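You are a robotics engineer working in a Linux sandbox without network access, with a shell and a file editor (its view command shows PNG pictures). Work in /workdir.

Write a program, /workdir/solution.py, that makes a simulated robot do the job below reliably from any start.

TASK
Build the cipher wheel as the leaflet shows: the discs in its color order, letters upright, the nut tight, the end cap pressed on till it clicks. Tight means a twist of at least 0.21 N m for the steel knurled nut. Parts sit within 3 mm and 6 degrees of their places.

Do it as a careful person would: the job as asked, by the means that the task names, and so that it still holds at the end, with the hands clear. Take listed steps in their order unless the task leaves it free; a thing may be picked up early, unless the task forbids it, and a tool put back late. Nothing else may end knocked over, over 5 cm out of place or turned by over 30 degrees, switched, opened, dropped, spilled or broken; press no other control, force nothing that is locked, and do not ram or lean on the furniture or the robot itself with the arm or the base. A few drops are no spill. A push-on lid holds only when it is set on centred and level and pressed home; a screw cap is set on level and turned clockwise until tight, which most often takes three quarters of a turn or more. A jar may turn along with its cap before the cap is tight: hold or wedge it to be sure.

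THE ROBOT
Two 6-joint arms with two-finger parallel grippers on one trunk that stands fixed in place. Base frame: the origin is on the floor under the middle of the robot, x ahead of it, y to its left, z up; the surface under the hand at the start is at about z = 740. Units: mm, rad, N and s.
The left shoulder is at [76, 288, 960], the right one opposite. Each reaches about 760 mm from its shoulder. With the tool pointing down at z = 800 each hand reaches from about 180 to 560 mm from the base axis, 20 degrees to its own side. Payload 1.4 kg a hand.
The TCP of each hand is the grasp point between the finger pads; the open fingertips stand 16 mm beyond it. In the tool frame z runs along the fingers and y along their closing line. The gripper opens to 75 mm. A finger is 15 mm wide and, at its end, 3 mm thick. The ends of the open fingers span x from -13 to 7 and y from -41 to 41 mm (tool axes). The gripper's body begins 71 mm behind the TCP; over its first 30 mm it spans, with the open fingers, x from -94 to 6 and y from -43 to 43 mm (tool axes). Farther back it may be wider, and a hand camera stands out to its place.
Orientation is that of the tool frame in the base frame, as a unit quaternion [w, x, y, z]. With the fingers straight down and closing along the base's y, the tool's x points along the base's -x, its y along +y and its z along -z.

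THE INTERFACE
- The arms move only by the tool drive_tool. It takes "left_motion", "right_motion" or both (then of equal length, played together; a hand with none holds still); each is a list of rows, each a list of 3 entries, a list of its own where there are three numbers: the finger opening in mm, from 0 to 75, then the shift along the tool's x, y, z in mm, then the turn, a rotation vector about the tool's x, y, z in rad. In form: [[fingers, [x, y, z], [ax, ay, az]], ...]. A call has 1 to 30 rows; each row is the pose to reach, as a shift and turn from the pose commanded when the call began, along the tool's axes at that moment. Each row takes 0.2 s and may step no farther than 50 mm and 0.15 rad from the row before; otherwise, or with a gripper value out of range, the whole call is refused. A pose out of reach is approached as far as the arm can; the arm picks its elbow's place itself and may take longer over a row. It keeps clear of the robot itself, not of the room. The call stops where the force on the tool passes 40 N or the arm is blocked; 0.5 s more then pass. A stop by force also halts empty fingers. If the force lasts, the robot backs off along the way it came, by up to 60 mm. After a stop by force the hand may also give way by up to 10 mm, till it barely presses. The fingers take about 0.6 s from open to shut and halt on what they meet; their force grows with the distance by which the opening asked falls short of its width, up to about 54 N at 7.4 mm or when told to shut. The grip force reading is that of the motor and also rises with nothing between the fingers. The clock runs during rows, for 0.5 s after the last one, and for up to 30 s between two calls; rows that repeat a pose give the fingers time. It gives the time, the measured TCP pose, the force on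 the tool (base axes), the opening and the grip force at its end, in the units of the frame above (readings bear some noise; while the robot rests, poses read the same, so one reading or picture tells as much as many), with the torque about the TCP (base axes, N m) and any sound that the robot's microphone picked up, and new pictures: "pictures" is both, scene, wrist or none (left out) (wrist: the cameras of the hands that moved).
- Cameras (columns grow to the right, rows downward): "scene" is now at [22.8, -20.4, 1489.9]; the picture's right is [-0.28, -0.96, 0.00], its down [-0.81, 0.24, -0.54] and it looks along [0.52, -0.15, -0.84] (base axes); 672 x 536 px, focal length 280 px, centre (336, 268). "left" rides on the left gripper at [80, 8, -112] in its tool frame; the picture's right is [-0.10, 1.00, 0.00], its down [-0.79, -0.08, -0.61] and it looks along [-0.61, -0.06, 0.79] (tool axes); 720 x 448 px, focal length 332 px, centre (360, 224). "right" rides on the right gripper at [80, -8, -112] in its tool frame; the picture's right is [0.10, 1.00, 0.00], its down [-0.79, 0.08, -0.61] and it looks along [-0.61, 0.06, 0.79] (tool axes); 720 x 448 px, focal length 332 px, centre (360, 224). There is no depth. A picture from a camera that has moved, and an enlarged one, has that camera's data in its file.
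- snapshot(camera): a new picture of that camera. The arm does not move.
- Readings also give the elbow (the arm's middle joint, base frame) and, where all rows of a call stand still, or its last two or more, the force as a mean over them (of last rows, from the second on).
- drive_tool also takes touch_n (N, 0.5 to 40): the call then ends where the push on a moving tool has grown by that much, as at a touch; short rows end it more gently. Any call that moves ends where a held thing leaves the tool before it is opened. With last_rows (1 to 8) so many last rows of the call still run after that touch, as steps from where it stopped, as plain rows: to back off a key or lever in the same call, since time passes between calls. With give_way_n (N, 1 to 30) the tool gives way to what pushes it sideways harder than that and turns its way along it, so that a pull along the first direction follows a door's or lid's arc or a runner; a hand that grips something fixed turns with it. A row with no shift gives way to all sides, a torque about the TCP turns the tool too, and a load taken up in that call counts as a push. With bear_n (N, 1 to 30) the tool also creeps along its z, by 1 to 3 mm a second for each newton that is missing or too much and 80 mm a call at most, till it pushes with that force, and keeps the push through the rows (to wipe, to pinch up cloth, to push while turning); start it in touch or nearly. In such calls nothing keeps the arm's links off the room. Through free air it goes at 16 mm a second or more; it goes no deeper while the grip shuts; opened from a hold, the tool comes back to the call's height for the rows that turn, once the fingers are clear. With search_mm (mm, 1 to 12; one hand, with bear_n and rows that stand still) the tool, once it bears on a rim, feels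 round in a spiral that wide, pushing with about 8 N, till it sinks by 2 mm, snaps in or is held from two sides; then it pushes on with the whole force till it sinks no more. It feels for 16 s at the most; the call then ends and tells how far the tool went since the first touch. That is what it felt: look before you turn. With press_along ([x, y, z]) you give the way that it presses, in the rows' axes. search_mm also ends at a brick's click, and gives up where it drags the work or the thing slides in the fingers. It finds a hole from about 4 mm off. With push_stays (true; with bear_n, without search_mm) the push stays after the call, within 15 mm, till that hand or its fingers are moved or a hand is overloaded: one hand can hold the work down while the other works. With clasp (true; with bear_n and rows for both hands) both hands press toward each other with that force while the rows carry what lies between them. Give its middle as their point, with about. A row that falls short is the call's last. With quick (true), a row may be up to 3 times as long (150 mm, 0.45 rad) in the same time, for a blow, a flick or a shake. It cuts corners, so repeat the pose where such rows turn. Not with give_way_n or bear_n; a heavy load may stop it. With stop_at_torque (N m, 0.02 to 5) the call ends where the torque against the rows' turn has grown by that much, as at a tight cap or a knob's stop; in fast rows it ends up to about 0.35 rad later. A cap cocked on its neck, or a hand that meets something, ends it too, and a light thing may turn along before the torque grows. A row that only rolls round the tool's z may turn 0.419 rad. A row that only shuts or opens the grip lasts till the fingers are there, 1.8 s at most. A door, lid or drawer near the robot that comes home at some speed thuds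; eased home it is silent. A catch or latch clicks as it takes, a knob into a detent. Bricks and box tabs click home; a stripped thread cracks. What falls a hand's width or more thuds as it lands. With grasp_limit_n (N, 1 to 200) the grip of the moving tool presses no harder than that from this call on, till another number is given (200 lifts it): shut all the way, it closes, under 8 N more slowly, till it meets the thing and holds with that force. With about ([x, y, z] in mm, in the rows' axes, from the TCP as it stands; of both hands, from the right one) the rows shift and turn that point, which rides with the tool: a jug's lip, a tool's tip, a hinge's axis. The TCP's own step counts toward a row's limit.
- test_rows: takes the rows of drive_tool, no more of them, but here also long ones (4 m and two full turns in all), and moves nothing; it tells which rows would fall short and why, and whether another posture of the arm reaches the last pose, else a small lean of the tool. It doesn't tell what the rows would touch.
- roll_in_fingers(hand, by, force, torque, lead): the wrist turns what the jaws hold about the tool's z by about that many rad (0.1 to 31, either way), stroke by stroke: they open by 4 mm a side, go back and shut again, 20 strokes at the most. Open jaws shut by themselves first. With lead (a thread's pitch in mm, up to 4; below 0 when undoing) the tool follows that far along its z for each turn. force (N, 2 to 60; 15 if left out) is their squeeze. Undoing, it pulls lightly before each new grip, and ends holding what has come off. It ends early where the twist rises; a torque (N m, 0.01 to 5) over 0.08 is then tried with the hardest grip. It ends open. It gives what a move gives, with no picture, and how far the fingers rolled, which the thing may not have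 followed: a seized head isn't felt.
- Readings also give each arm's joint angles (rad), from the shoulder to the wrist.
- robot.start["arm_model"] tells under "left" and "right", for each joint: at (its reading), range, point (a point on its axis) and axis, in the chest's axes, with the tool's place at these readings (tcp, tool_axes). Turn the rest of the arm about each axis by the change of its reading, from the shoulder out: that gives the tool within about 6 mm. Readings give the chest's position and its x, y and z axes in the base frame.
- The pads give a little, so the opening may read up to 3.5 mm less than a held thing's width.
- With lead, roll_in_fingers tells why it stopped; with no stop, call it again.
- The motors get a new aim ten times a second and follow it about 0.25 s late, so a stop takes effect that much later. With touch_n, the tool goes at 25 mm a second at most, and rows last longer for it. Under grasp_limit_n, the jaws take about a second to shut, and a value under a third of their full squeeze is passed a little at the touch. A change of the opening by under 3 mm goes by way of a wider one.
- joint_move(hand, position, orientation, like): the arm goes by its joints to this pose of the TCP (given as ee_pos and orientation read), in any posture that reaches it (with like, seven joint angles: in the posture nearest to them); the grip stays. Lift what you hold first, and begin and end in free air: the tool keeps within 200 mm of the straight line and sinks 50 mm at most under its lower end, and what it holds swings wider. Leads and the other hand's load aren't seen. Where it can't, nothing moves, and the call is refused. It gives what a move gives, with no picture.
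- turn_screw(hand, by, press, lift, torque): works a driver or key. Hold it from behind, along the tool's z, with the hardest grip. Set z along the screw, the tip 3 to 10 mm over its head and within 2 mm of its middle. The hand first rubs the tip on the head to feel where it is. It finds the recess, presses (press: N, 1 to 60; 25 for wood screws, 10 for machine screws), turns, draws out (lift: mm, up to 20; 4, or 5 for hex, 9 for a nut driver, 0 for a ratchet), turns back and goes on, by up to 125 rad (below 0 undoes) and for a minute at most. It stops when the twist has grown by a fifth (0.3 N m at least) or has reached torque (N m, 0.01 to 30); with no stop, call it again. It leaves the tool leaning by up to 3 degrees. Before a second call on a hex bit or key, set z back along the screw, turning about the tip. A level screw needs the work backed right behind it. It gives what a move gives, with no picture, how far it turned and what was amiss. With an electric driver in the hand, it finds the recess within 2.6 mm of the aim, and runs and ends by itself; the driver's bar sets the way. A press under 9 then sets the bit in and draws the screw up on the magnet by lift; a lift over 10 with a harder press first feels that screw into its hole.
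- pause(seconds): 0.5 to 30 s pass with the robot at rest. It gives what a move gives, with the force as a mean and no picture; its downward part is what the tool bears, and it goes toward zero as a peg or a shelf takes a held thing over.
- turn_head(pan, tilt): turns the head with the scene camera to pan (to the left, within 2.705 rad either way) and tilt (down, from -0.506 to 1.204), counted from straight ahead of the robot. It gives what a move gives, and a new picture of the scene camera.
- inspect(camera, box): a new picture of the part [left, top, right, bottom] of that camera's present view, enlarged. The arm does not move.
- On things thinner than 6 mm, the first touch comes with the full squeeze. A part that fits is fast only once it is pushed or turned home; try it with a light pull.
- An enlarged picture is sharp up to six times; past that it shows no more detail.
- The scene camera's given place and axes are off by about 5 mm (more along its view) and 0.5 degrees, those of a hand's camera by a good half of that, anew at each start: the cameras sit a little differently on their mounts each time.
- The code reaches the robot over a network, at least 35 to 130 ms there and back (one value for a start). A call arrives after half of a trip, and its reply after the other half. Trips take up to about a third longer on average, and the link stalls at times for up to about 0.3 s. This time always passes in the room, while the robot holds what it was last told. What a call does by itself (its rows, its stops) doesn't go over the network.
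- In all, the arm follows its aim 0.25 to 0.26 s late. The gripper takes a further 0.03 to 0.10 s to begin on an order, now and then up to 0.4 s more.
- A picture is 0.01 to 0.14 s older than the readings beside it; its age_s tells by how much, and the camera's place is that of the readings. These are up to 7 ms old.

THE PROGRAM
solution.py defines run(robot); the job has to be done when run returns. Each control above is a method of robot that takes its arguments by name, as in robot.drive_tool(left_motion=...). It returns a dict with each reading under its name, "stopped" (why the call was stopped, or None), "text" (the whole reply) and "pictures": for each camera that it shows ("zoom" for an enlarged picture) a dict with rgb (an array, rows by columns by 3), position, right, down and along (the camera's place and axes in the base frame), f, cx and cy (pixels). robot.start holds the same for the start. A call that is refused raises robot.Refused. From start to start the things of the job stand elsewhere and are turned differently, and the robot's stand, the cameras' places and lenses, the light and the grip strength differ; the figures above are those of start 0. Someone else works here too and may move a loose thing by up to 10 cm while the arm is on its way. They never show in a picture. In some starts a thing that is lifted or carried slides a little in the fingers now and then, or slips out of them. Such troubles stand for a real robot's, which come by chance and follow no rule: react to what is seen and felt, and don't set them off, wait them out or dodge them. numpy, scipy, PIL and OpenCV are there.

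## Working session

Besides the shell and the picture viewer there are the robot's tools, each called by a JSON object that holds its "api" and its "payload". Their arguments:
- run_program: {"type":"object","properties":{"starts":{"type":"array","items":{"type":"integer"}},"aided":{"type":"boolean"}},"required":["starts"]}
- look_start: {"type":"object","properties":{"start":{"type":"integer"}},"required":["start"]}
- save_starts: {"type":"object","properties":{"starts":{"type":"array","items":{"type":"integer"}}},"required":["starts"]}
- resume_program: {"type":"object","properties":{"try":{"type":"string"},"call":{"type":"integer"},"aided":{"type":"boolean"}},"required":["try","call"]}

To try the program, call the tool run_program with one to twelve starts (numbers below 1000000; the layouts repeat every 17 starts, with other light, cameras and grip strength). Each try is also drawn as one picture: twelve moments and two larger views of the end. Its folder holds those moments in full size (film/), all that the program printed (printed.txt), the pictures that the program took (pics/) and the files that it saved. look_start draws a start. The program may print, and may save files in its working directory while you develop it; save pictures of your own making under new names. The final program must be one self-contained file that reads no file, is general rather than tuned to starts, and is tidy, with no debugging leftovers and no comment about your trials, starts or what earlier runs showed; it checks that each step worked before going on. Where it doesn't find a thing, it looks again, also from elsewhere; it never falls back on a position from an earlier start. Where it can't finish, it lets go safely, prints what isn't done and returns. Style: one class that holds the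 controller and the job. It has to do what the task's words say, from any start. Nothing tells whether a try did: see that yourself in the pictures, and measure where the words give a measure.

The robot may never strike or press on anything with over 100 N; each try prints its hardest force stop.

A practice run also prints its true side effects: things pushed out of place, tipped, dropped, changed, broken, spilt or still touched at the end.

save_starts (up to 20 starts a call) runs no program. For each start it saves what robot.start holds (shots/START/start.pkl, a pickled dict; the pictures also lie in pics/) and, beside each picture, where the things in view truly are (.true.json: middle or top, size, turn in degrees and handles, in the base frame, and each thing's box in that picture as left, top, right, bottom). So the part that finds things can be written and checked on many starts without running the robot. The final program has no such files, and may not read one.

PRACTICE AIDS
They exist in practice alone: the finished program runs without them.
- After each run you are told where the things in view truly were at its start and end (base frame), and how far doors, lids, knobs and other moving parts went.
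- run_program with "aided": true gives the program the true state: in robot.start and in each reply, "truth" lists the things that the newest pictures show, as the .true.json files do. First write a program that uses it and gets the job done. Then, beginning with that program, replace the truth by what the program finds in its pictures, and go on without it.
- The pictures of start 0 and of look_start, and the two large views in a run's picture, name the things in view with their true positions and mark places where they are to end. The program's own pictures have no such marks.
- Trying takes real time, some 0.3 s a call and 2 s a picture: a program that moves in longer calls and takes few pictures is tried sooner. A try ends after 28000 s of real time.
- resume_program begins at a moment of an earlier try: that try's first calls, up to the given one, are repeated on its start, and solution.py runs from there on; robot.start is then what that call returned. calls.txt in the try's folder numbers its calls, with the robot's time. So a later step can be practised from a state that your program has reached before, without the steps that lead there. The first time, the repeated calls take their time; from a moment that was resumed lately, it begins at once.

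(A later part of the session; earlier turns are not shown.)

```bash
cd /workdir && cat src/b_vision.py
```

```text
# ---------------------------------------------------------------- geometry

def turned(vector):
    return Rotation.from_rotvec(vector).as_matrix()


def unit(vectors):
    return vectors / np.maximum(np.linalg.norm(vectors, axis=-1, keepdims=True), 1e-9)


def wrapped(angle, period=2 * math.pi):
    return (angle + period / 2) % period - period / 2


def grid(*axes):
    return np.stack(np.meshgrid(*axes, indexing="ij"), -1).reshape(-1, len(axes)).astype(float)


def spread(half, step):
    return np.arange(-(half // step), half // step + 1) * float(step)


def frame(origin, yaw=0.0, axes=None):
    return SimpleNamespace(origin=np.array(origin, float), axes=turned(yaw * UP) if axes is None else axes)


def to_world(place, points):
    return place.origin + np.asarray(points, float) @ place.axes.T


def to_local(place, points):
    return (np.asarray(points, float) - place.origin) @ place.axes


def yaw_of(place):
    return math.atan2(place.axes[1, 0], place.axes[0, 0])


def moved(solids, height, x=0.0):
    return [s._replace(low=s.low + height, high=s.high + height, x=s.x + x) for s in solids]


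def box_distance(*excess):
    """Signed distance from a box, given how far the points lie outside it along each axis."""
    outside = np.sqrt(sum(np.maximum(e, 0) ** 2 for e in excess))
    return outside + np.minimum(np.maximum.reduce(excess), 0)


def solid_distance(solid, points):
    x, y, z = points[..., 0] - solid.x, points[..., 1], points[..., 2]
    height = np.maximum(solid.low - z, z - solid.high)
    if len(solid.size) == 2:
        return box_distance(abs(x) - solid.size[0], abs(y) - solid.size[1], height)
    bevel = np.where(z > (solid.low + solid.high) / 2, solid.bevel[1], solid.bevel[0])
    return box_distance(np.hypot(x, y) - solid.size[0] + bevel, height + bevel) - bevel


def circle(x, z, radius, angles=np.linspace(0, 2 * math.pi, 49)):
    return np.stack(np.broadcast_arrays(x + radius * np.cos(angles), radius * np.sin(angles), z), -1)


def outline(solid, z):
    if len(solid.size) == 1:
        return [circle(solid.x, z, solid.size[0])]
    a, b = solid.size
    corners = np.array([[a, b, z], [-a, b, z], [-a, -b, z], [a, -b, z], [a, b, z]]) + [solid.x, 0, 0]
    return [corners[i:i + 2] for i in range(4)]


def along(lines, spacing):
    """Evenly spaced points on the lines, and the lines' directions there."""
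    points, tangents = [], []
    for line in lines:
        run = np.r_[0, np.cumsum(np.linalg.norm(np.diff(line, axis=0), axis=1))]
        count = max(2, round(run[-1] / spacing))
        at = (np.arange(count) + 0.5) * run[-1] / count
        before, after = (np.stack([np.interp(at + d, run, c) for c in line.T], -1) for d in (-0.2, 0.2))
        points.append((before + after) / 2)
        tangents.append(unit(after - before))
    return np.vstack(points), np.vstack(tangents)


def edge_lines(solid, eye):
    """The lines on which a solid shows edges to the eye; with no eye, those of its top face."""
    holes = [circle(solid.x + x, solid.high, radius) for x, radius in solid.holes]
    if eye is None:
        return outline(solid, solid.high - solid.bevel[1]) + holes
    if len(solid.size) == 2:
        top, bottom = outline(solid, solid.high), outline(solid, solid.low)
        return top + bottom + holes + [np.array([a[0], b[0]]) for a, b in zip(top, bottom)]
    radius, (lower, upper) = solid.size[0], solid.bevel
    towards, distance = math.atan2(eye[1], eye[0] - solid.x), math.hypot(eye[1], eye[0] - solid.x)
    half = math.acos(min(radius / max(distance, 1e-3), 0.99))
    near, far = towards + np.linspace(-half, half, 25), towards + np.linspace(half, 2 * math.pi - half, 25)
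    lines = [circle(solid.x, np.array([solid.low + lower, solid.high - upper]), radius, a) for a in near[[0, -1]]]
    for angles, z, bevel in ((near, solid.low + lower, lower), (far, solid.high - upper, upper)):
        slope = np.arctan2(radius - distance * np.cos(angles - towards), eye[2] - z)
        lines.append(circle(solid.x, z + bevel * np.sin(slope), radius - bevel + bevel * np.cos(slope), angles))
    if upper < radius / 2:
        lines.append(circle(solid.x, solid.high - upper, radius, near))
    return lines + holes


def unhidden(points, eye, solids):
    rays = np.float32(points[:, None] + unit(eye - points)[:, None] * np.r_[1:12:1.5, 12:150:4][:, None])
    return np.all([solid_distance(solid, rays).min(1) > -0.25 for solid in solids], axis=0)


def face_points(solid):
    """Points of a solid that show its colour."""
    if len(solid.size) == 2:
        return grid(np.linspace(-0.85, 0.85, 6) * solid.size[0] + solid.x,
                    np.array([-0.6, 0.6]) * solid.size[1], [solid.high])
    if solid.holes:
        return circle(solid.x, solid.high, 0.62 * solid.size[0], np.arange(10) * math.pi / 5)
    return grid([solid.x], [0], np.linspace(0.7 * solid.low + 0.3 * solid.high, solid.high - 3, 6))


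def surface_points(solids, spacing=7.0):
    points = []
    for solid in solids:
        ring = along(outline(solid, 0), min(spacing, solid.size[0]))[0]
        points += [ring + z * UP for z in np.arange(solid.high, solid.low, -spacing)]
        points.append((ring + [solid.x, 0, 0])[::2] / 2 + solid.high * UP)
    return np.vstack(points)


# ---------------------------------------------------------------- pictures

def make_view(picture):
    """A picture with its camera, its colours and the direction of its edges.

    clear marks the pixels that can be used; screens lists (solids, place) of things that may hide others.
    """
    left, _, right = np.linalg.svd(np.array([picture["right"], picture["down"], picture["along"]], float).T)
    rgb = np.asarray(picture["rgb"], np.float32) / 255
    lab = cv2.GaussianBlur(cv2.cvtColor(rgb, cv2.COLOR_RGB2Lab), (0, 0), 0.7)
    gx, gy = cv2.Sobel(lab, cv2.CV_32F, 1, 0) / 8, cv2.Sobel(lab, cv2.CV_32F, 0, 1) / 8
    xx, yy, xy = (gx * gx).sum(2), (gy * gy).sum(2), (gx * gy).sum(2)
    contrast = np.sqrt(xx + yy) + 1e-3
    grain = np.dstack([xx - yy, 2 * xy]) / (contrast * (contrast + 2.5))[..., None]
    return SimpleNamespace(
        origin=np.array(picture["position"], float), axes=left @ right, focal=picture["f"],
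        centre=np.array([picture["cx"], picture["cy"]]) - 0.5, rgb=rgb, lab=lab, contrast=contrast,
        hsv=cv2.cvtColor(cv2.GaussianBlur(rgb, (0, 0), 1.0), cv2.COLOR_RGB2HSV), grain=grain,
        clear=np.pad(np.ones(np.subtract(contrast.shape, 4), np.uint8), 2), screens=[])


def project(view, points, shifts=None):
    """The pixels of the points; with shifts, one row of them for each shift."""
    local = to_local(view, points)
    if shifts is not None:
        local = (shifts @ view.axes).astype(np.float32)[:, None] + local.astype(np.float32)
    return view.centre.astype(local.dtype) + local[..., :2] * (view.focal / np.maximum(local[..., 2:], 1.0))


def on_level(view, pixels, z):
    rays = np.c_[(np.asarray(pixels, float) - view.centre) / view.focal, np.ones(len(pixels))] @ view.axes.T
    return view.origin + rays * (z - view.origin[2]) / np.minimum(rays[:, 2:], -0.05)


def pixels_at(image, pixels):
    """The image's values at the nearest pixels, and zero outside it."""
    shape, count = pixels.shape[:-1], pixels.size // 2
    rows = np.resize(pixels.astype(np.float32, copy=False), (count // 1024 + 1, 1024, 2))
    values = cv2.remap(image, rows, None, cv2.INTER_NEAREST)
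    return values.reshape(-1, *image.shape[2:])[:count].reshape(shape + image.shape[2:])


def paint_hull(image, view, points, value, margin=0):
    hull = cv2.convexHull(np.clip(project(view, points), -5000, 5000).astype(np.int32))
    cv2.fillConvexPoly(image, hull, value)
    if margin:
        cv2.polylines(image, [hull], True, value, 2 * margin)


def colour_match(hsv, colour):
    """How well the pixels fit the colour, from 0 to 1. Glare pales a colour and turns warm hues toward yellow."""
    hue, tolerance, least, most, darkest, brightest = COLOURS[colour]
    hues, saturations, values = np.moveaxis(hsv, -1, 0)
    glare = np.clip((values - 0.94) / 0.04, 0, 1)
    hues, paled = hues - glare * np.interp(hues, [10, 40, 62, 70], [0, 10, 10, 0]), 1 - 0.6 * glare
    excess = np.maximum.reduce([
        (abs(wrapped(hues - hue, 360)) - tolerance) / 5,
        (least * paled - saturations) / 0.1, (saturations - most * (1 if least else paled)) / 0.1,
        (darkest - values) / 0.05, (values - brightest) / 0.1])
    return np.clip(1 - excess, 0, 1)


def edge_match(view, grain, points, tangents, shifts=np.zeros((1, 3))):
    """For each shift, how well the points lie on edges that run along their tangents, from -1 to 1."""
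    pixels = project(view, points, shifts)
    du, dv = np.moveaxis(project(view, points + tangents, shifts) - pixels, -1, 0)
    found = pixels_at(grain, pixels)
    return ((found[..., 0] * (dv * dv - du * du) - found[..., 1] * 2 * du * dv) / (du * du + dv * dv + 1e-9)).mean(1)


def in_sight(view, points):
    seen = pixels_at(view.clear, project(view, points)) > 0
    for solids, place in view.screens:
        seen &= unhidden(to_local(place, points), to_local(place, view.origin), solids)
    return seen


def visible_edges(view, solids, place, pixel_spacing):
    """Points and tangents of the edges in view, and the share of them that lies in the clear picture."""
    eye = to_local(place, view.origin)
    spacing = pixel_spacing * np.linalg.norm(eye - solids[0].high * UP) / view.focal
    points, tangents = along([line for solid in solids for line in edge_lines(solid, eye)], spacing)
    facing = unhidden(points, eye, solids)
    keep = facing & in_sight(view, to_world(place, points))
    return points[keep], tangents[keep], keep.sum() / max(facing.sum(), 1)


def shown_colour(view, solid, place):
    """How well the solid shows its colour; below zero for a disc that plainly shows another disc's."""
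    points = to_world(place, face_points(solid))
    hsv = pixels_at(view.hsv, project(view, points[in_sight(view, points)]))
    if not len(hsv):
        return 0.0
    rivals = DISC_ORDER if solid.size == DISC.size else [solid.colour]
    scores = {colour: colour_match(hsv, colour).mean() for colour in rivals}
    return max(3 * scores[solid.colour] - 2 * max(scores.values()), -0.5)


def scan(view, solids, origins, yaws, count, apart, axes=np.eye(3), blur=2.0, top_only=False, least_colour=0.0):
    """The places, among all origins and yaws, at which the solids match the picture best."""
    grain = cv2.GaussianBlur(view.grain, (0, 0), blur) * view.clear[..., None]
    shade = (colour_match(view.hsv, solids[0].colour) * view.clear).astype(np.float32)
    scores = np.zeros((len(yaws), len(origins)))
    for score, yaw in zip(scores, yaws):
        place = frame(origins.mean(0), axes=axes @ turned(yaw * UP))
        if top_only:
            points, tangents = along(edge_lines(solids[0], None), sum(solids[0].size) / 6)
        else:
            points, tangents, _ = visible_edges(view, solids, place, 4)
            keep = slice(None, None, len(points) // 160 + 1)
            points, tangents = points[keep], tangents[keep]
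        if not len(points):
            continue
        colour = pixels_at(shade, project(view, face_points(solids[0]) @ place.axes.T, origins)).mean(1)
        likely = colour >= least_colour
        if likely.any():
            score[likely] = 0.3 * colour[likely] + edge_match(
                view, grain, points @ place.axes.T, tangents @ place.axes.T, origins[likely])
    places, best = [], scores.max(0)
    while len(places) < count and best.max() > 0:
        k = best.argmax()
        places.append(frame(origins[k], axes=axes @ turned(yaws[scores[:, k].argmax()] * UP)))
        best[np.linalg.norm(origins - origins[k], axis=1) < apart] = 0
    return places


def nearest_edges(view, pixels, normals, width):
    """The offset along each normal to the likeliest edge, and how far that edge can be trusted."""
    steps = np.arange(-math.ceil(2.5 * width) - 2, math.ceil(2.5 * width) + 2.1, 0.5)
    at = (pixels[:, None] + normals[:, None] * steps[:, None]).astype(np.float32)
    values = cv2.remap(view.lab, at[..., 0], at[..., 1], cv2.INTER_LINEAR, borderMode=cv2.BORDER_REPLICATE)
    slope, steps = np.linalg.norm(values[:, 4:] - values[:, :-4], axis=2), steps[2:-2]
    before, here, after = slope[:, :-2], slope[:, 1:-1], slope[:, 2:]
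    trust = here ** 2 / (here ** 2 + 36) * (here >= before) * (here > after) * pixels_at(view.clear, at[:, 3:-3])
    best = np.argmax(trust * here ** 0.3 * np.exp(-(steps[1:-1] / (2 * width)) ** 2), axis=1)
    before, here, after, trust = (a[np.arange(len(best)), best] for a in (before, here, after, trust))
    return steps[1:-1][best] + 0.25 * (before - after) / np.minimum(before - 2 * here + after, -1e-6), trust


def fit_edges(view, edges, guess, doubt, start, widths, pivot=None, doubt_axes=np.eye(3)):
    """Moves a model from start until its edges lie on the picture's.

    doubt holds how far the guess may be off: three shifts, and three turns about the pivot, along
    doubt_axes. The result carries its share of matched edges as quality.
    """
    doubt = np.array(doubt, float)
    pivot = np.zeros(3) if pivot is None else to_local(guess, pivot)
    place = frame(start.origin, axes=start.axes)
    place.quality = 0.0
    for width in widths if len(edges[0]) >= 8 else ():
        points, tangents, centre = to_world(place, edges[0]), edges[1] @ place.axes.T, to_world(place, pivot)
        pixels, depth = project(view, points), to_local(view, points)[:, 2:]
        normals = unit(project(view, points + 0.1 * tangents) - pixels)[:, ::-1] * [1, -1]
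        offsets, trust = nearest_edges(view, pixels, normals, width)
        pull = np.c_[normals * view.focal, -(normals * (pixels - view.centre)).sum(1)] / depth @ view.axes.T
        jacobian = np.c_[pull @ doubt_axes, np.cross(points - centre, pull) @ doubt_axes] * doubt
        so_far = np.r_[(centre - to_world(guess, pivot)) @ doubt_axes,
                       Rotation.from_matrix(place.axes @ guess.axes.T).as_rotvec() @ doubt_axes] / doubt
        step = np.zeros(6)
        for scale in (1.5, 1, 0.7, 0.5, 0.5, 0.5):
            weights = trust / (1 + ((offsets - jacobian @ step) / (scale * width)) ** 2) ** 2 / width ** 2
            information = jacobian.T @ (jacobian * weights[:, None]) + np.eye(6)
            step = np.linalg.solve(information, jacobian.T @ (weights * offsets) - so_far)
        place.axes = turned(doubt_axes @ (step * doubt)[3:]) @ place.axes
        place.origin = centre + doubt_axes @ (step * doubt)[:3] - place.axes @ pivot
        place.quality = float(np.mean(trust * (abs(offsets - jacobian @ step) < 1)))
    return place


def fit_solids(view, solids, guess, doubt, start, **options):
    """Fits the solids coarsely, then finely. The result carries one figure for edges and colours as match."""
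    place = start
    for widths in ((3, 2, 1.4), (1.4, 1, 1)):
        points, tangents, share = visible_edges(view, solids, place, 3)
        place = fit_edges(view, (points, tangents), guess, doubt, place, widths, **options)
    place.match = 0.0
    if place.quality:
        edges = edge_match(view, view.grain, to_world(place, points), tangents @ place.axes.T)[0]
        colours = np.mean([shown_colour(view, solid, place) for solid in solids if solid.colour])
        place.match = edges * (0.4 + 0.6 * colours) * min(1, 0.3 + 1.2 * share)
    return place
```

```bash
cd /workdir && cat src/c_find.py src/d_plan.py
```

```text
# ---------------------------------------------------------------- finding things

def table_mask(view):
    """Pixels of bare table: wide, smooth regions in the table's main colour, glare and shade included."""
    middle = pixels_at(view.hsv, project(view, grid(np.arange(380, 640, 8), spread(320, 8), [TABLE])))
    hue, saturation = np.median(middle[:, :2], axis=0)
    wood = (abs(wrapped(view.hsv[..., 0] - hue, 360)) < 11) & (view.hsv[..., 1] > 0.5 * saturation)
    regions, count = ndimage.label(view.contrast < 1.6 + 0.035 * view.lab[..., 0])
    index = np.arange(count + 1)
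    good = (np.bincount(regions.ravel()) > 1200) & (ndimage.mean(wood, regions, index) > 0.6) & (index > 0)
    table = ndimage.binary_dilation(good[regions], iterations=3, mask=wood | good[regions])
    return ndimage.binary_closing(table, iterations=2).astype(np.uint8)


def table_outline(view, table):
    """The table's convex outline, as rows (a, b, c) with a x + b y + c <= 0 inside."""
    rim = np.argwhere(table > ndimage.binary_erosion(table))[:, ::-1]
    return ConvexHull(on_level(view, rim, TABLE)[:, :2]).equations


def depth_inside(outline_rows, points):
    return -(points[:, :2] @ outline_rows[:, :2].T + outline_rows[:, 2]).max(1)


def clutter_points(view, table, outline_rows):
    """Points on the highest things that could stand where the picture shows no bare table."""
    xs, ys, heights = np.arange(180, 800, 10), spread(700, 10), np.arange(0, 290, 12)
    ground = grid(xs, ys, [TABLE])
    covered = pixels_at(1 - table, project(view, heights[:, None] * UP, ground))
    levels = (np.cumprod(covered, axis=1).sum(1) * (depth_inside(outline_rows, ground) > 4)).reshape(len(xs), len(ys))
    filled = levels[..., None] > np.arange(len(heights))
    i, j, k = np.nonzero(filled & ~ndimage.binary_erosion(filled))
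    return np.c_[xs[i], ys[j], TABLE + heights[k]].astype(float)


def paint_solids(image, view, solids, place, value, margin):
    for solid in solids:
        paint_hull(image, view, to_world(place, np.vstack(outline(solid, solid.low) + outline(solid, solid.high))),
                   value, margin)


def is_angular(solids):
    return len(solids[0].size) == 2


def search_table(view, solids, origins, count=4):
    """Candidates for a thing that stands on the table at one of the origins."""
    main = solids[0]
    shade = (colour_match(view.hsv, main.colour) * view.clear).astype(np.float32)
    probe = circle(0, main.high, 0.75 * main.size[-1], np.arange(8) * math.pi / 4)
    origins = origins[pixels_at(shade, project(view, probe, origins)).mean(1) > 0.4]
    if not len(origins):
        return []
    yaws, turn = (np.arange(0, 180, 6) * DEGREE, 0.1) if is_angular(solids) else ([0.0], 1e-4)
    places = scan(view, solids, origins, yaws, count, max(main.size[-1], 12), top_only=True, least_colour=0.4)
    return [fit_solids(view, solids, place, [4, 4, 1, 1e-4, 1e-4, turn], place) for place in places]


def locate(view, solids, guess, reach, rise, lean):
    """The best fit of a standing thing within reach of its guessed place, and within rise of that height."""
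    yaws, turn = (spread(8, 4) * DEGREE, 0.1) if is_angular(solids) else ([0.0], 1e-4)
    origins = guess.origin + grid(spread(reach, 2.5), spread(reach, 2.5), spread(rise, 4))
    starts = [guess] + scan(view, solids, origins, yaws, 2 if reach < 10 else 3, 5, guess.axes)
    doubt = [reach, reach, rise, lean, lean, turn]
    fits = [fit_solids(view, solids, guess, doubt, start) for start in starts]
    return max(fits, key=lambda place: place.match / (1 + 3 * abs(wrapped(yaw_of(place) - yaw_of(guess)))))


def showing(view, solids, place):
    """How well the picture shows the edges of the solids at that place."""
    points, tangents, _ = visible_edges(view, solids, place, 2)
    if len(points) < 8:
        return 0.0
    grain = cv2.GaussianBlur(view.grain, (0, 0), 0.8)
    return edge_match(view, grain, to_world(place, points), tangents @ place.axes.T)[0]


def foot_solids(discs=(), posts=(), bridge=False, nut=None, cap=False):
    """The foot with what has been set on it; nut is the height of the nut's underside."""
    solids, top = [PLATE], PLATE_TOP + DISC_HEIGHT * len(discs)
    if discs:
        solids.append(DISC._replace(low=PLATE_TOP, high=top, colour=discs[-1]))
    for x in posts:
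        solids += moved([POST[0], POST[2]], POST_SEAT, x)
    if bridge:
        solids += moved([BRIDGE], BRIDGE_SEAT)
        top = solids[-1].high
    if nut is not None:
        solids += moved([NUT._replace(colour=None)], nut)
        top = solids[-1].high
    if top < THREAD_TOP:
        solids.append(Solid(top, THREAD_TOP, (4,), None))
    solids.append(Solid(max(top, THREAD_TOP), AXLE_TOP, (2.9,), None, bevel=(0.0, 2.6)))
    return solids + (moved([CAP._replace(colour=None)], CAP_SEAT) if cap else [])


def holder_solids(slots):
    return [HOLDER] + [s for x in slots for s in moved([POST[0], POST[2]], HOLDER.high - TENON, x)]


def hide_hand(view, tool, half_gap, front_only=False):
    """Marks the pixels that the hand covers; with front_only, those in front of what it holds."""
    pieces = [[(6, 0, 16), (6, 2.5, 16), (6, 8, -14), (6, 0, -14)],
              [(6, 0, -14), (6, 8, -14), (6, 24, -47), (6, 24, -66), (6, 0, -66)]]
    if not front_only:
        pieces[0] += [(-8, 0, 16), (-28, 0, -14)]
        pieces[1] += [(-28, 0, -14), (-70, 0, -66)]
    for sign in (-1, 1):
        for piece in pieces:
            paint_hull(view.clear, view, to_world(tool, np.add(piece, [0, half_gap, 0]) * [1, sign, 1]), 0, 2)
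    paint_hull(view.clear, view, to_world(tool, grid([-94, 8], [-60, 60], [-62, -100])), 0)


def fit_fingertips(view, tool, half_gap):
    """Where the picture shows the tool to be, judged by the outline of its fingertips."""
    tip = np.array([(6, 5.6, 0), (6, 2.8, 15.5), (6, 0.3, 15.5), (-8, 0.3, 15.5), (-25, 0.3, -10)]) + [0, half_gap, 0]
    edges = along([tip[i:i + 2] * [1, sign, 1] for i in range(4) for sign in (-1, 1)], 0.8)
    origins = to_world(tool, grid(*[spread(8, 1)] * 3))
    grain = cv2.GaussianBlur(view.grain, (0, 0), 1)
    best = edge_match(view, grain, edges[0] @ tool.axes.T, edges[1] @ tool.axes.T, origins).argmax()
    start = frame(origins[best], axes=tool.axes)
    return fit_edges(view, edges, tool, [3, 3, 3, 0.004, 0.004, 0.004], start, (2, 1.4, 1, 1))


def fit_held(view, tool, solids, guess, doubt):
    """Where the held part is: within doubt of the guess, unless it has plainly slid in the fingers."""
    options = {"pivot": to_world(tool, PAD), "doubt_axes": tool.axes}
    kept = fit_solids(view, solids, guess, doubt * np.array([1, 0.6, 0.7, 0.008, 0.015, 0.015]), guess, **options)
    origins = guess.origin + grid(spread(10, 1.5), [0], spread(12, 1.5)) @ tool.axes.T
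    fits = [fit_solids(view, solids, guess, [5, 0.6, 5, 0.01, 0.1, 0.015], start, **options)
            for start in [guess] + scan(view, solids, origins, [0.0], 2, 5, guess.axes, blur=1.5)]
    slid = max(fits, key=lambda place: place.match)
    kept.slid, slid.slid = False, True
    return slid if slid.match > 1.1 * kept.match + 0.08 else kept


def fit_held_post(view, tool, solids, guess, doubt):
    """Where a held post is. Its long sides tell little, so each end is first sought by itself."""
    axis = guess.axes[:, 2]
    across = unit(np.cross(tool.axes[:, 1], axis))
    axes, steps = np.c_[across, np.cross(axis, across), axis], spread(14, 0.25)
    points, tangents, _ = visible_edges(view, solids, guess, 1)
    body = solids[0]
    tangents = tangents @ guess.axes.T
    grain, brass = cv2.GaussianBlur(view.grain, (0, 0), 0.8), np.float32(colour_match(view.hsv, body.colour))
    offsets = []
    for height in (body.low, body.high):
        end = (abs(points[:, 2] - height) < 12) & (abs(tangents @ axes[:, 1]) > 0.5)
        if end.sum() < 6:
            offsets.append(0.0)
            continue
        rim, shifts = to_world(guess, points[end]), steps[:, None] * across
        scores = edge_match(view, grain, rim, tangents[end], shifts)
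        if not offsets:
            inner, outer = (pixels_at(brass, project(view, rim + by * axis, shifts)).mean(1) for by in (4, -4))
            scores += 0.5 * (inner - outer)
        scores /= 1 + (steps / 12) ** 2
        offsets.append(steps[scores.argmax()] if scores.max() > 0.15 else 0.0)
    swing = turned(axes[:, 1] * (offsets[1] - offsets[0]) / (body.high - body.low))
    start = frame(guess.origin + offsets[0] * across, axes=swing @ guess.axes)
    start.origin -= body.low * (start.axes[:, 2] - axis)
    edges = visible_edges(view, solids, start, 1.5)[:2]
    place = fit_edges(view, edges, guess, [doubt, 0.6, 1.5, 0.01, 0.03, 0.01], start, (1.4, 1, 1), to_world(tool, PAD), axes)
    place.slid = np.abs(offsets).max() > 6
    return place


# ---------------------------------------------------------------- planning

def axes_of(poses):
    return Rotation.from_euler("ZXY", poses[..., [3, 5, 4]] * [1, 1, -1]).as_matrix() * [-1, 1, -1]


def raised(poses, height):
    return poses + np.r_[0, 0, height, 0, 0, 0]


def shortfall(values, wanted):
    return np.maximum(1 - values / wanted, 0) ** 2


def shoulder_of(arm):
    return np.array([60, 300 * arm.side, 960]) + arm.shift


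def radius_of(arm, points):
    return np.linalg.norm((points - shoulder_of(arm))[..., :2], axis=-1)


def bearing_of(arm, point):
    x, y, _ = point - shoulder_of(arm)
    return math.atan2(y, x)


def pose_of(arm, tool):
    yaw, side, tilt = Rotation.from_matrix(tool.axes * [-1, 1, -1]).as_euler("ZXY") * [1, 1, -1]
    bearing = bearing_of(arm, tool.origin)
    return np.r_[tool.origin, bearing + wrapped(yaw - bearing), tilt, side]


def reach_margin(arm, poses):
    """How far the poses are from the joints' limits and from the robot's body; below zero they are out of reach."""
    upper, fore, crank = 264.0, math.hypot(245, 60), math.atan2(60, 245)
    axes = arm.lean.T @ axes_of(poses)
    x, _, z = np.moveaxis(axes, -1, 0)
    wrist = poses[:, :3] - shoulder_of(arm) - 166.3 * z - 44 * x
    radius, outward = np.hypot(wrist[:, 0], wrist[:, 1]), unit(wrist * [1, 1, 0])
    pitch = np.arctan2(-z[:, 2], (z * outward).sum(1))
    out, up = radius - 20 - 74 * np.cos(pitch), wrist[:, 2] + 74 * np.sin(pitch)
    span = np.hypot(out, up)
    shoulder = np.arctan2(out, up) - np.arccos(np.clip((upper ** 2 + span ** 2 - fore ** 2) / (2 * upper * span), -1, 1))
    elbow = math.pi + crank - np.arccos(np.clip((upper ** 2 + fore ** 2 - span ** 2) / (2 * upper * fore), -1, 1))
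    under = -outward * np.sin(pitch)[:, None] - UP * np.cos(pitch)[:, None]
    roll = np.arctan2((np.cross(under, x) * z).sum(1), (under * x).sum(1))
    angles = np.minimum.reduce([1.536 - abs(pitch + math.pi / 2 - shoulder - elbow), 2.059 - abs(roll), 3.054 - elbow])
    hand = poses[:, None, :3] + HAND @ np.swapaxes(axes, 1, 2)
    stand = (hand - arm.shift - [STAND_FRONT, 0, STAND_TOP])[..., [0, 2]].max(2).min(1)
    column = np.maximum(((hand - shoulder_of(arm)) * outward[:, None]).sum(2) - 55, hand[..., 2] - 1030).min(1)
    near = np.minimum(radius_of(arm, poses[:, :3]) - 150, poses[:, 0] - arm.shift[0] - 135)
    return np.minimum.reduce([505 - span, 200 * angles, near, stand, column])


def clearance(poses, obstacles, opening, held=(), grip=None):
    """For each pose, the least distance from the obstacle points to the hand and to the solids that it holds."""
    lowest = poses[:, 2].min() - 50 - (np.linalg.norm(grip.origin) + 20 if held else 0)
    near = (obstacles > np.r_[poses[:, :2].min(0) - 230, lowest]).all(1)
    near &= (obstacles[:, :2] < poses[:, :2].max(0) + 230).all(1)
    if not near.any():
        return np.full(len(poses), 99.0)
    local = np.float32(obstacles[near] - poses[:, None, :3]) @ np.float32(axes_of(poses))
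    x, y, z = local[..., 0], abs(local[..., 1]), local[..., 2]
    finger_front = np.minimum(0.67 * z - 18.5, 1.5 * z + 13)
    finger_side = opening / 2 + np.maximum(6.2 - 0.2 * z, 2.5 - 0.46 * z)
    distances = [
        box_distance(np.maximum(0.8 * (finger_front - x), x - 7), np.maximum(opening / 2 - y, y - finger_side),
                     abs(z + 25) - 41),
        box_distance(abs(x + 43) - 51, y - 45, abs(z + 163) - 97),
        box_distance(abs(x - 59) - 53, y - 32, abs(z + 122) - 28)]
    if held:
        local = np.float32(to_local(grip, local))
        distances += [solid_distance(solid, local) for solid in held]
    return np.minimum.reduce(distances).min(1)


def holding_poses(point, yaws, tilts, pad=PAD):
    """Tool poses, by tilt and yaw, with the pads on the upright through the point and the fingertips level with it."""
    angles = grid(tilts, yaws)
    poses = np.c_[np.zeros((len(angles), 3)), angles[:, ::-1], np.zeros(len(angles))]
    axes = axes_of(poses)
    poses[:, :3] = point - axes @ pad * [1, 1, 0] - (axes[:, 2] @ FINGERTIPS.T).min(1)[:, None] * UP
    return poses


def holding_costs(arm, poses, rise, opening, obstacles):
    """What speaks against coming down by rise to each pose: the arm's limits, the tilt and things close by."""
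    margin = np.minimum(reach_margin(arm, poses), reach_margin(arm, raised(poses, rise)))
    roll = wrapped(poses[:, 3] - bearing_of(arm, poses[:, :3].mean(0)))
    costs = 3 * shortfall(margin, 25) + (poses[:, 4] / np.where(poses[:, 4] < 0, 0.12, 0.35)) ** 2 + 0.3 * roll ** 2
    possible = margin > 3
    if possible.any():
        room = [clearance(raised(poses[possible], height), obstacles, opening) for height in (0, rise / 2, rise)]
        costs[possible] += 10 * shortfall(np.min(room, axis=0), 12)
    return np.where(possible, costs, np.inf)


def stride(steps):
    """The length of steps between poses, with turns counted as the time that they take."""
    return np.maximum(np.linalg.norm(steps[..., :3], axis=-1), 320 * np.linalg.norm(steps[..., 3:], axis=-1))


def plan_route(arm, start, goal, obstacles, random):
    """Two poses on the way from start to goal that keep the way short, within reach and clear of things."""
    held = arm.held.solids if arm.held else ()

    def cost_of(vias):
        corners = np.array([start, *vias, goal])
        run = np.r_[0, np.cumsum(stride(np.diff(corners, axis=0)))]
        at = np.linspace(0, run[-1], int(run[-1] / 16) + 2)
        poses = np.stack([np.interp(at, run, column) for column in corners.T], -1)
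        room = clearance(poses, obstacles, arm.held.width if held else arm.opening, held, arm.grip)
        trouble = 30 * shortfall(room, 28) + 100 * shortfall(reach_margin(arm, poses), 5)
        return run[-1] * (1 + trouble.mean()), trouble.max()

    line = np.array([start + share * (goal - start) for share in (0.3, 0.7)])
    top, bottom = max(start[2], goal[2]), min(start[2], goal[2])
    arc = line.copy()
    for pose, share in zip(arc, (0.3, 0.7)):
        radius, bearing = ((1 - share) * of(arm, start[:3]) + share * of(arm, goal[:3]) for of in (radius_of, bearing_of))
        pose[:2] = shoulder_of(arm)[:2] + radius * np.array([math.cos(bearing), math.sin(bearing)])
    options = [line, arc] + [np.array([raised(pose, top + extra - pose[2]) for pose in ends])
                             for ends in (line, arc, (start, goal)) for extra in (0, 30, 70, 120)]
    (cost, trouble), vias = min(((cost_of(option), option) for option in options), key=lambda pair: pair[0])
    for _ in range(150):
        if trouble < 0.5:
            break
        trial = vias + random.normal(size=(2, 6)) * [50, 50, 30, 0.15, 0, 0] * random.random((2, 1)) ** 2
        trial[:, 2] = np.maximum(trial[:, 2], bottom)
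        trial_cost, trial_trouble = cost_of(trial)
        if trial_cost < cost:
            cost, trouble, vias = trial_cost, trial_trouble, trial
    return vias


def eased(corners, speed):
    """Poses one row apart through the corners, slow at both ends and at sharp bends."""
    poses, steps = [], np.diff(corners, axis=0)
    bends = (unit(steps[:-1, :3]) * unit(steps[1:, :3])).sum(1) < 0.85
    for corner, step, slow_in, slow_out in zip(corners, steps, np.r_[True, bends], np.r_[bends, True]):
        for count in range(1, 100):
            pace = np.ones(count)
            pace[0], pace[-1] = (0.5 if slow_in else 1), (0.4 if slow_out else 1)
            if pace.sum() * speed >= stride(step):
                break
        poses += [corner + share * step for share in np.cumsum(pace) / pace.sum()]
    return np.array(poses)
```

```bash
cd /workdir && sed -n 1,430p src/e_job.py
```

```text
# ---------------------------------------------------------------- the job

TILTS = np.arange(-10, 41, 5) * DEGREE
DRAG_TILTS = np.arange(-35, 21, 5) * DEGREE
STROKE_TILTS = np.arange(0, 31, 5) * DEGREE
TURNS = np.arange(-180, 180, 10) * DEGREE
# Where a part is tried, in turn, around the place at which it seems to go in.
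OFFSETS = np.vstack([np.zeros((2, 3)), circle(0, 0, 3, np.array([0, 3, 1, 4, 2, 5]) * math.pi / 3)])
# The match at which a thing counts as seen, and as plainly seen.
SURE, PLAIN = 0.22, 0.33
TRIES = 5


def make_thing(name, solids, width=0.0, opening=0.0, tip=0.0, seat=0.0, **more):
    """A thing of the job. It is grasped with the fingertips at the height tip, where it is width wide.

    On the foot it belongs at x. Its underside meets the foot at the height entry, is let go at lowest,
    after it has been lowered by fall, and ends at seat.
    """
    usual = {"place": None, "last_place": None, "misses": [], "slot": None, "x": 0.0, "entry": AXLE_TOP, "lowest": seat, "rise": 44,
             "tilt": 26 * DEGREE}
    thing = SimpleNamespace(name=name, solids=solids, width=width, opening=opening, tip=tip, seat=seat, **usual | more)
    thing.fall = thing.entry + HOVER - thing.lowest
    return thing


def first_good(plans):
    """The first of the plans that costs little, or else the cheapest; None if there is none."""
    tried = []
    for plan in filter(None, plans):
        tried.append(plan)
        if plan.cost < 6:
            break
    return min(tried, key=lambda plan: plan.cost, default=None)


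class CipherWheelBuilder:
    def __init__(self, robot):
        self.robot, self.state, self.random = robot, robot.start, np.random.default_rng(0)
        self.arms = [SimpleNamespace(name=name, side=side, lean=np.eye(3), shift=np.zeros(3), camera=None,
                                     opening=75.0, held=None, grip=None, grasp=None, parked=False)
                     for name, side in SIDE.items()]
        self.foot = make_thing("foot", foot_solids(), 7.8, 50, 85, rise=20)
        self.holder = make_thing("post holder", [])
        self.discs = [make_thing(f"{colour} disc", [DISC._replace(colour=colour)], 47, 66, 2.5, seat,
                                 lowest=max(seat, DISC_RELEASE))
                      for colour, seat in zip(DISC_ORDER, PLATE_TOP + DISC_HEIGHT * np.arange(len(DISC_ORDER)))]
        self.posts = [make_thing(f"{name} post", list(POST), 13, 30, 83, POST_SEAT, entry=PLATE_TOP, tilt=31 * DEGREE,
                                 slot=sign * HOLDER_SPAN, x=sign * POST_SPAN)
                      for name, sign in (("first", 1), ("second", -1))]
        self.bridge = make_thing("bridge", [BRIDGE], 23, 45, 2, BRIDGE_SEAT)
        self.nut = make_thing("nut", [NUT], 28, 50, 3, THREAD_TOP)
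        self.cap = make_thing("end cap", [CAP], 14.4, 40, 5, CAP_SEAT)
        self.built, self.nut_height, self.heard = [], THREAD_TOP, ""
        self.clutter, self.table, self.surveyed, self.calibrated = np.zeros((0, 3)), None, False, False
        self.update_models()

    # ---- the map

    def update_models(self):
        self.holder.solids = holder_solids([post.slot for post in self.posts if post.slot])
        self.foot.solids = foot_solids([disc.solids[0].colour for disc in self.discs if disc in self.built],
                                       [post.x for post in self.posts if post in self.built], self.bridge in self.built,
                                       self.nut_height if self.nut in self.built else None, self.cap in self.built)

    def loose_things(self):
        """The things that stand on the table by themselves, the larger ones first."""
        things = [self.foot, self.holder, self.bridge, *self.discs, self.nut, self.cap]
        return [thing for thing in things if thing not in self.built and all(arm.held is not thing for arm in self.arms)]

    def slot_place(self, slot):
        return frame(to_world(self.holder.place, [slot, 0, HOLDER.high - TENON]), axes=self.holder.place.axes)

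    def place_of(self, part):
        return self.slot_place(part.slot) if part.slot else part.place

    def seat_of(self, part, height):
        return frame(to_world(self.foot.place, [part.x, 0, height]), axes=self.foot.place.axes)

    def obstacles(self, without=None):
        points = np.vstack([self.clutter] + [to_world(thing.place, surface_points(thing.solids))
                                             for thing in self.loose_things() if thing.place])
        if without is None or self.place_of(without) is None:
            return points
        local = to_local(self.place_of(without), points)
        return points[np.all([solid_distance(solid, local) > 1 for solid in without.solids], axis=0)]

    def vacant(self, origins, thing):
        """Those origins at which the thing would not overlap another one."""
        for other in self.loose_things():
            if other is not thing and other.place:
                distance = solid_distance(other.solids[0], to_local(other.place, origins))
                origins = origins[distance > thing.solids[0].size[-1] - 8]
        return origins

    def set_place(self, thing, seen, earlier):
        """Stands the thing on the map's table; of two like ends, the same one stays in front."""
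        yaw = yaw_of(seen)
        if earlier:
            yaw = yaw_of(earlier) + wrapped(yaw - yaw_of(earlier), math.pi)
        thing.place = frame([*seen.origin[:2], TABLE], yaw)

    # ---- moving

    def tool(self, arm):
        w, x, y, z = self.state[arm.name + "_orientation"]
        return frame(self.state[arm.name + "_ee_pos"] + arm.shift,
                     axes=arm.lean @ Rotation.from_quat([x, y, z, w]).as_matrix())

    def pose(self, arm):
        return pose_of(arm, self.tool(arm))

    def gap(self, arm):
        return self.state[arm.name + "_finger_gap"]

    def tip_height(self, arm):
        return to_world(self.tool(arm), FINGERTIPS)[:, 2].min() - TABLE

    def held_place(self, arm):
        tool = self.tool(arm)
        return frame(to_world(tool, arm.grip.origin), axes=tool.axes @ arm.grip.axes)

    def drive(self, arm, rows, look=False, **options):
        """Plays the rows (opening, shift, turn) and returns why they were stopped, if they were."""
        rows = [[float(opening), list(map(float, shift)), list(map(float, turn))] for opening, shift, turn in rows]
        self.state = self.robot.drive_tool(**{arm.name + "_motion": rows}, pictures="wrist" if look else "none", **options)
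        self.heard += str(self.state.get("heard") or "")
        arm.opening, arm.parked = rows[-1][0], False
        if arm.held and self.gap(arm) < arm.held.width - 4:
            lost, arm.held = arm.held, None
            raise RuntimeError(f"the {lost.name} has slipped out of the fingers")
        return self.state["stopped"]

    def move(self, arm, *corners, opening=None, then=None, speed=40, look=False, **options):
        """Goes through the poses at that opening; then is the opening to end with."""
        opening = arm.opening if opening is None else opening
        start = self.pose(arm)
        poses = eased(np.array([start, *corners]), speed)
        for first in range(0, len(poses), 18):
            chunk, axes = poses[first:first + 18], axes_of(start)
            turns = Rotation.from_matrix(axes.T @ axes_of(chunk)).as_rotvec()
            rows = [(opening, shift, turn) for shift, turn in zip((chunk - start)[:, :3] @ arm.lean.T @ axes, turns)]
            last = first + 18 >= len(poses)
            if last and (look or then is not None):
                rows.append((opening if then is None else then, *rows[-1][1:]))
            stopped = self.drive(arm, rows, look and last, **options)
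            if stopped:
                raise RuntimeError(f"the {arm.name} arm was stopped on its way ({stopped})")
            start = chunk[-1]
            if np.linalg.norm(self.tool(arm).origin - start[:3]) > (55 if arm.held is self.foot else 25):
                raise RuntimeError(f"the {arm.name} arm does not get where it is sent")

    def travel(self, arm, goal, opening=None, look=True):
        for other in self.arms:
            if other is not arm:
                self.park(other)
        self.go_round(arm, goal, opening, look)

    def go_round(self, arm, goal, opening, look):
        vias = plan_route(arm, self.pose(arm), goal, self.obstacles(), self.random)
        self.move(arm, *vias, goal, opening=opening, look=look)

    def park(self, arm):
        """Takes the hand to its side, out of the head's view; with no map yet, close by the shoulder."""
        if arm.parked:
            return
        corners = [np.r_[shoulder_of(arm) + [radius * math.cos(yaw), radius * math.sin(yaw), -10], yaw, 0, 0]
                   for radius, yaw in zip([170] * 4, np.linspace(bearing_of(arm, self.tool(arm).origin),
                                                                 arm.side * 55 * DEGREE, 4))]
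        if self.table is None:
            self.move(arm, *corners)
        else:
            self.go_round(arm, corners[-1], None, False)
        arm.parked = True

    def feel_down(self, arm, depth, force, look=False):
        """Lowers the tool by depth at the most, and tells whether it has touched something."""
        down = self.tool(arm).axes.T @ arm.lean @ -UP
        steps = np.linspace(0, depth, min(30, math.ceil(max(depth, 1) / 5)) + 1)[1:]
        return bool(self.drive(arm, [(arm.opening, down * step, np.zeros(3)) for step in steps], look, touch_n=force))

    def set_fingers(self, arm, opening, look=False, **options):
        self.drive(arm, [(opening, np.zeros(3), np.zeros(3))], look, **options)

    # ---- looking

    def survey(self):
        """Finds the loose things and the clutter around them with the head camera."""
        for arm in self.arms:
            self.park(arm)
        pan = 0.0 if self.table is None or self.foot.place else self.random.uniform(-0.3, 0.3)
        self.state = self.robot.turn_head(pan=pan, tilt=1.08)
        wide = make_view(self.state["pictures"]["scene"])
        bare = table_mask(wide)
        self.table = table_outline(wide, bare)
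        origins = grid(np.arange(180, 720, 3), spread(540, 3), [TABLE])
        origins = origins[depth_inside(self.table, origins) > -5]
        views = [self.zoom(wide, origins[abs(origins[:, 1] - y) < 150]) for y in (260, -170)]
        earlier = [(thing, thing.place) for thing in self.loose_things()]
        for thing, _ in earlier:
            thing.place = None
        for thing, place in earlier:
            found = [seen for view in views for seen in search_table(view, thing.solids, self.vacant(origins, thing))]
            if place:
                found.append(SimpleNamespace(origin=place.origin, axes=place.axes, match=PLAIN))
            for seen in found:
                doubts = sum(np.linalg.norm((seen.origin - miss)[:2]) < 20 for miss in thing.misses)
                seen.match *= 0.6 ** (doubts + bool(place and np.linalg.norm(seen.origin - place.origin) > 130))
            best = max(found, key=lambda seen: seen.match, default=None)
            if best and best.match > SURE:
                self.set_place(thing, best, place)
                paint_solids(bare, wide, thing.solids, thing.place, 1, 3)
                for view in views:
                    paint_solids(view.clear, view, thing.solids, best, 0, 1)
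        self.clutter = clutter_points(wide, bare, self.table)

    def zoom(self, wide, points, factor=3.2):
        """An enlarged picture of that stretch of the table; the dark floor would spoil its exposure."""
        size, pixels = np.array(wide.clear.shape[::-1]), project(wide, points)
        half = size / factor / 2
        middle = np.clip([pixels[:, 0].mean(), pixels[:, 1].max() + 6 - half[1]], half, size - half)
        box = [int(value) for value in np.r_[middle - half, middle + half]]
        return make_view(self.robot.inspect(camera="scene", box=box)["pictures"]["zoom"])

    def hand_view(self, arm, doubt=0.7):
        """The hand camera's picture, set right for the arm's errors, with the hand and its load marked as hidden.

        It also measures how the load sits in the fingers.
        """
        view, tool = self.plain_hand_view(arm)
        if arm.held:
            hide_hand(view, tool, self.gap(arm) / 2, front_only=True)
            view.screens = [(thing.solids, thing.place) for thing in (self.foot, self.holder) if thing.place]
            guess = frame(to_world(tool, arm.grasp.origin), axes=tool.axes @ arm.grasp.axes)
            seen = (fit_held_post if arm.held in self.posts else fit_held)(view, tool, arm.held.solids, guess, doubt)
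            arm.grip, view.screens = frame(to_local(tool, seen.origin), axes=tool.axes.T @ seen.axes), []
            if seen.slid:
                arm.grasp = arm.grip
            paint_solids(view.clear, view, arm.held.solids, seen, 0, 2)
        hide_hand(view, tool, self.gap(arm) / 2)
        return view

    def plain_hand_view(self, arm):
        pictures = self.state["pictures"]
        if arm.name not in pictures:
            pictures.update(self.robot.snapshot(camera=arm.name)["pictures"])
        view, tool = make_view(pictures[arm.name]), self.tool(arm)
        if arm.camera:
            view.origin, view.axes = to_world(tool, arm.camera.origin), tool.axes @ arm.camera.axes
        return view, tool

    def sight(self, arm, thing, reach, lean=None):
        """Measures a standing thing with the hand camera, looking wider if it has been moved. Returns the view."""
        view = self.hand_view(arm)
        lean = lean or (1.5 if thing is self.foot else 0.7) * DEGREE
        seen = locate(view, thing.solids, thing.place, reach, 4, lean)
        if seen.match < PLAIN:
            origins = self.vacant(thing.place.origin + grid(spread(135, 3), spread(135, 3), [0]), thing)
            for start in search_table(view, thing.solids, origins, 2):
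                self.set_place(start, start, thing.place)
                elsewhere = locate(view, thing.solids, start.place, 6, 4, lean)
                if elsewhere.match > max(seen.match, PLAIN):
                    seen = elsewhere
        if seen.match < SURE and not (thing is self.foot and seen.quality > 0.6):
            thing.misses.append(thing.place.origin)
            raise RuntimeError(f"the {thing.name} is not where it was seen")
        self.level(arm, view, seen, turned(np.cross(seen.axes[:, 2], UP)) if thing is self.foot else np.eye(3))
        self.set_place(thing, seen, thing.place)
        thing.misses.clear()
        return view

    def glance(self, arm, thing, rise):
        """Measures a thing once more from close by, unless it is hidden or in deep shade there."""
        view = self.hand_view(arm)
        seen = locate(view, thing.solids, thing.place, 5, rise, 0.7 * DEGREE)
        if seen.match > PLAIN:
            self.level(arm, view, seen, np.eye(3))
            self.set_place(thing, seen, thing.place)

    def level(self, arm, view, seen, turn):
        """Corrects the arm's lean by turn, and its height so that what it has seen stands on the table."""
        pivot = self.tool(arm).origin
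        rise = (TABLE - (pivot + turn @ (seen.origin - pivot))[2]) * UP
        for place in (view, seen):
            place.origin, place.axes = pivot + turn @ (place.origin - pivot) + rise, turn @ place.axes
        arm.lean, arm.shift = turn @ arm.lean, arm.shift + rise

    def viewpoint(self, arm, point, unrest=0.0):
        """A pose from which the hand camera sees the point; unrest varies the choice."""
        poses = holding_poses(point + 160 * UP, bearing_of(arm, point) + spread(60, 10) * DEGREE, TILTS[TILTS >= 0])
        poses[:, :2] -= (50 + 200 * poses[:, 4:5]) * np.c_[np.cos(poses[:, 3]), np.sin(poses[:, 3])]
        costs = holding_costs(arm, poses, -15, 75, self.obstacles())
        return poses[np.argmin(costs + unrest * self.random.random(len(costs)))]

    def look_at(self, point, unrest=0.0):
        """Takes the nearer hand's camera to where it sees the point, and returns that arm."""
        arm = min(self.arms, key=lambda arm: radius_of(arm, point))
        self.travel(arm, self.viewpoint(arm, point, unrest), None if arm.held else 75)
        return arm

    def require(self, thing):
        """Searches the table with the hand cameras for a thing that the head has not found."""
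        points = grid([300, 460], [-200, 0, 200, 360], [TABLE])
        if thing.last_place:
            points = points[np.argsort(np.linalg.norm(points - thing.last_place.origin, axis=1))]
        for point in points:
            if thing.place:
                return
            view = self.hand_view(self.look_at(point))
            origins = self.vacant(point + grid(spread(170, 3), spread(170, 3), [0]), thing)
            best = max(search_table(view, thing.solids, origins), key=lambda seen: seen.match, default=None)
            if best and best.match > 2 * SURE:
                self.set_place(thing, best, None)
        if not thing.place:
            raise RuntimeError(f"the {thing.name} is not to be seen")

    def confirm_seated(self, part, arm=None):
        """Looks, from more than one side if need be, whether the part sits on the foot, and notes it if so."""
        self.built.append(part)
        self.update_models()
        solids, seated = moved(part.solids, part.seat, part.x), False
        try:
            for look in range(3):
                arm = arm if arm and not look else self.look_at(self.foot.place.origin + 60 * UP, 3 * look)
                view = self.sight(arm, self.foot, 14 if look else 8)
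                view.screens = [(self.foot.solids, self.foot.place)]
                colour = shown_colour(view, solids[0], self.foot.place) if part in self.discs else 1
                seated = showing(view, solids, self.foot.place) * colour > SURE
                if seated:
                    break
        finally:
            if not seated:
                self.built.remove(part)
                self.update_models()
        return seated

    def measure_errors(self, arm):
        """Finds the camera's place by the fingertips, and returns the arm's lean and shift as judged by the foot."""
        for attempt in range(3):
            self.travel(arm, self.viewpoint(arm, self.foot.place.origin, 3 * attempt), 75)
            view, tool = self.plain_hand_view(arm)
            tips = fit_fingertips(view, tool, self.gap(arm) / 2)
            if tips.quality < 0.5:
                continue
            arm.camera = frame(to_local(frame(tips.origin, axes=tool.axes), view.origin), axes=tool.axes.T @ view.axes)
            view = self.hand_view(arm)
            plate = locate(view, [PLATE], self.foot.place, 45, 16, 4 * DEGREE)
            seen = locate(view, self.foot.solids, plate, 8, 8, 3 * DEGREE)
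            if seen.match > PLAIN:
                lean = self.foot.place.axes @ seen.axes.T
                return lean, self.foot.place.origin - tool.origin - lean @ (seen.origin - tool.origin)
        raise RuntimeError(f"the {arm.name} camera does not show the foot and the fingertips")

    def calibrate(self):
        """Brings both hands into line with the head's map. That counts only if the foot has stayed put meanwhile."""
        before = self.foot.place
        errors = [self.measure_errors(arm) for arm in self.arms]
        self.survey()
        corners = outline(PLATE, 0)[0]
        if not self.foot.place or abs(to_world(self.foot.place, corners) - to_world(before, corners)).max() > 5:
            raise RuntimeError("the foot has been moved")
        for arm, (lean, shift) in zip(self.arms, errors):
            arm.lean, arm.shift = lean, shift
        self.calibrated = True

    # ---- choosing hand and pose

    def holds(self, arm, part, place, rise, opening):
        """The poses in which the arm could hold the part at that place, and their costs, by tilt and yaw."""
        yaws = yaw_of(place) + (np.array([0, math.pi]) if part is self.bridge else TURNS)
        bearing = bearing_of(arm, place.origin)
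        poses = holding_poses(place.origin + part.tip * UP, bearing + wrapped(yaws - bearing), TILTS)
        costs = holding_costs(arm, poses, rise, opening, self.obstacles(part))
        return poses.reshape(len(TILTS), -1, 6), costs.reshape(len(TILTS), -1)

    def plan_transfer(self, part, target, rise, most_tilt):
        """The best arm to bring the part to the target, and its pose for taking it; None if there is none."""
        best = SimpleNamespace(cost=np.inf)
        for arm in self.arms:
            take_poses, take = self.holds(arm, part, self.place_of(part), part.rise, part.opening)
            _, put = self.holds(arm, part, target, rise, part.width + 12)
            costs = take[:, :, None] + put[:, None, :] + 0.5 * arm.parked
            costs[TILTS > most_tilt] = np.inf
            if part is self.foot:
                costs[:, ~np.eye(len(TURNS), dtype=bool)] = np.inf
            tilt, yaw, _ = np.unravel_index(costs.argmin(), costs.shape)
            if costs.min() < best.cost:
                best = SimpleNamespace(cost=costs.min(), arm=arm, take=take_poses[tilt, yaw])
        return best if best.cost < np.inf else None

    def plan_assembly(self, part):
        return self.plan_transfer(part, self.seat_of(part, part.lowest), part.fall, part.tilt)

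    def free_places(self, part, carrier, site):
        """Free places for the part from where it can be taken to the foot's site, the best first."""
        spots = grid(np.arange(260, 560, 10), np.arange(-340, 440, 10), [TABLE])
        size, builder = np.hypot(*(part.solids[0].size + (0,))[:2]), min(self.arms, key=lambda a: radius_of(a, site.origin))
        taken = np.vstack([self.obstacles(part), to_world(site, surface_points(self.foot.solids))])
        room = cKDTree(taken[:, :2]).query(spots[:, :2])[0] - size
        headroom = cKDTree(taken).query(spots + 130 * UP)[0]
        costs = 10 * (shortfall(room, 40) + shortfall(headroom, 90) + shortfall(depth_inside(self.table, spots) - size, 40))
        costs += np.maximum(radius_of(carrier, spots) - 490, 0) / 20 + np.maximum(radius_of(builder, spots) - 450, 0) / 20
        costs += np.linalg.norm(spots - (part.place or part.last_place).origin, axis=1) / 1000
        for _ in range(6):
            spot = spots[costs.argmin()]
            costs[np.linalg.norm(spots - spot, axis=1) < 40] = np.inf
            yield frame(spot, bearing_of(carrier, spot))

    def plan_site(self):
        """The place for the foot from which the arms reach it and the parts best, and the parts that are in its way."""
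        here = self.foot.place
        sites = np.vstack([here.origin, grid(np.arange(280, 520, 10), spread(200, 10), [TABLE])])
        radii = np.array([radius_of(arm, sites) for arm in self.arms])
        costs = np.linalg.norm(sites - here.origin, axis=1) / 150 + 2.0 * (np.arange(len(sites)) > 0)
        costs += (np.maximum(radii - 470, 0) / 80).sum(0) + np.maximum(radii.min(0) - 460, 0) / 25 + 20 * (radii.min(0) > 505)
        plate = PLATE._replace(high=200)
        blocking = {}
        for thing in self.loose_things()[1:]:
            points = to_world(thing.place, surface_points(thing.solids[:1]))
            room = solid_distance(plate, (points - sites[:, None]) @ here.axes).min(1)
            direct = np.any([(radius < 520) & (radius_of(arm, thing.place.origin) < 575)
                             for arm, radius in zip(self.arms, radii)], axis=0)
            blocking[thing.name] = room < 14
            if thing is self.holder:
                costs[1:] += 100 * shortfall(room[1:], 40)
                costs += 20 * ~direct
            else:
                costs += 1.5 * (blocking[thing.name] | ~direct)
```

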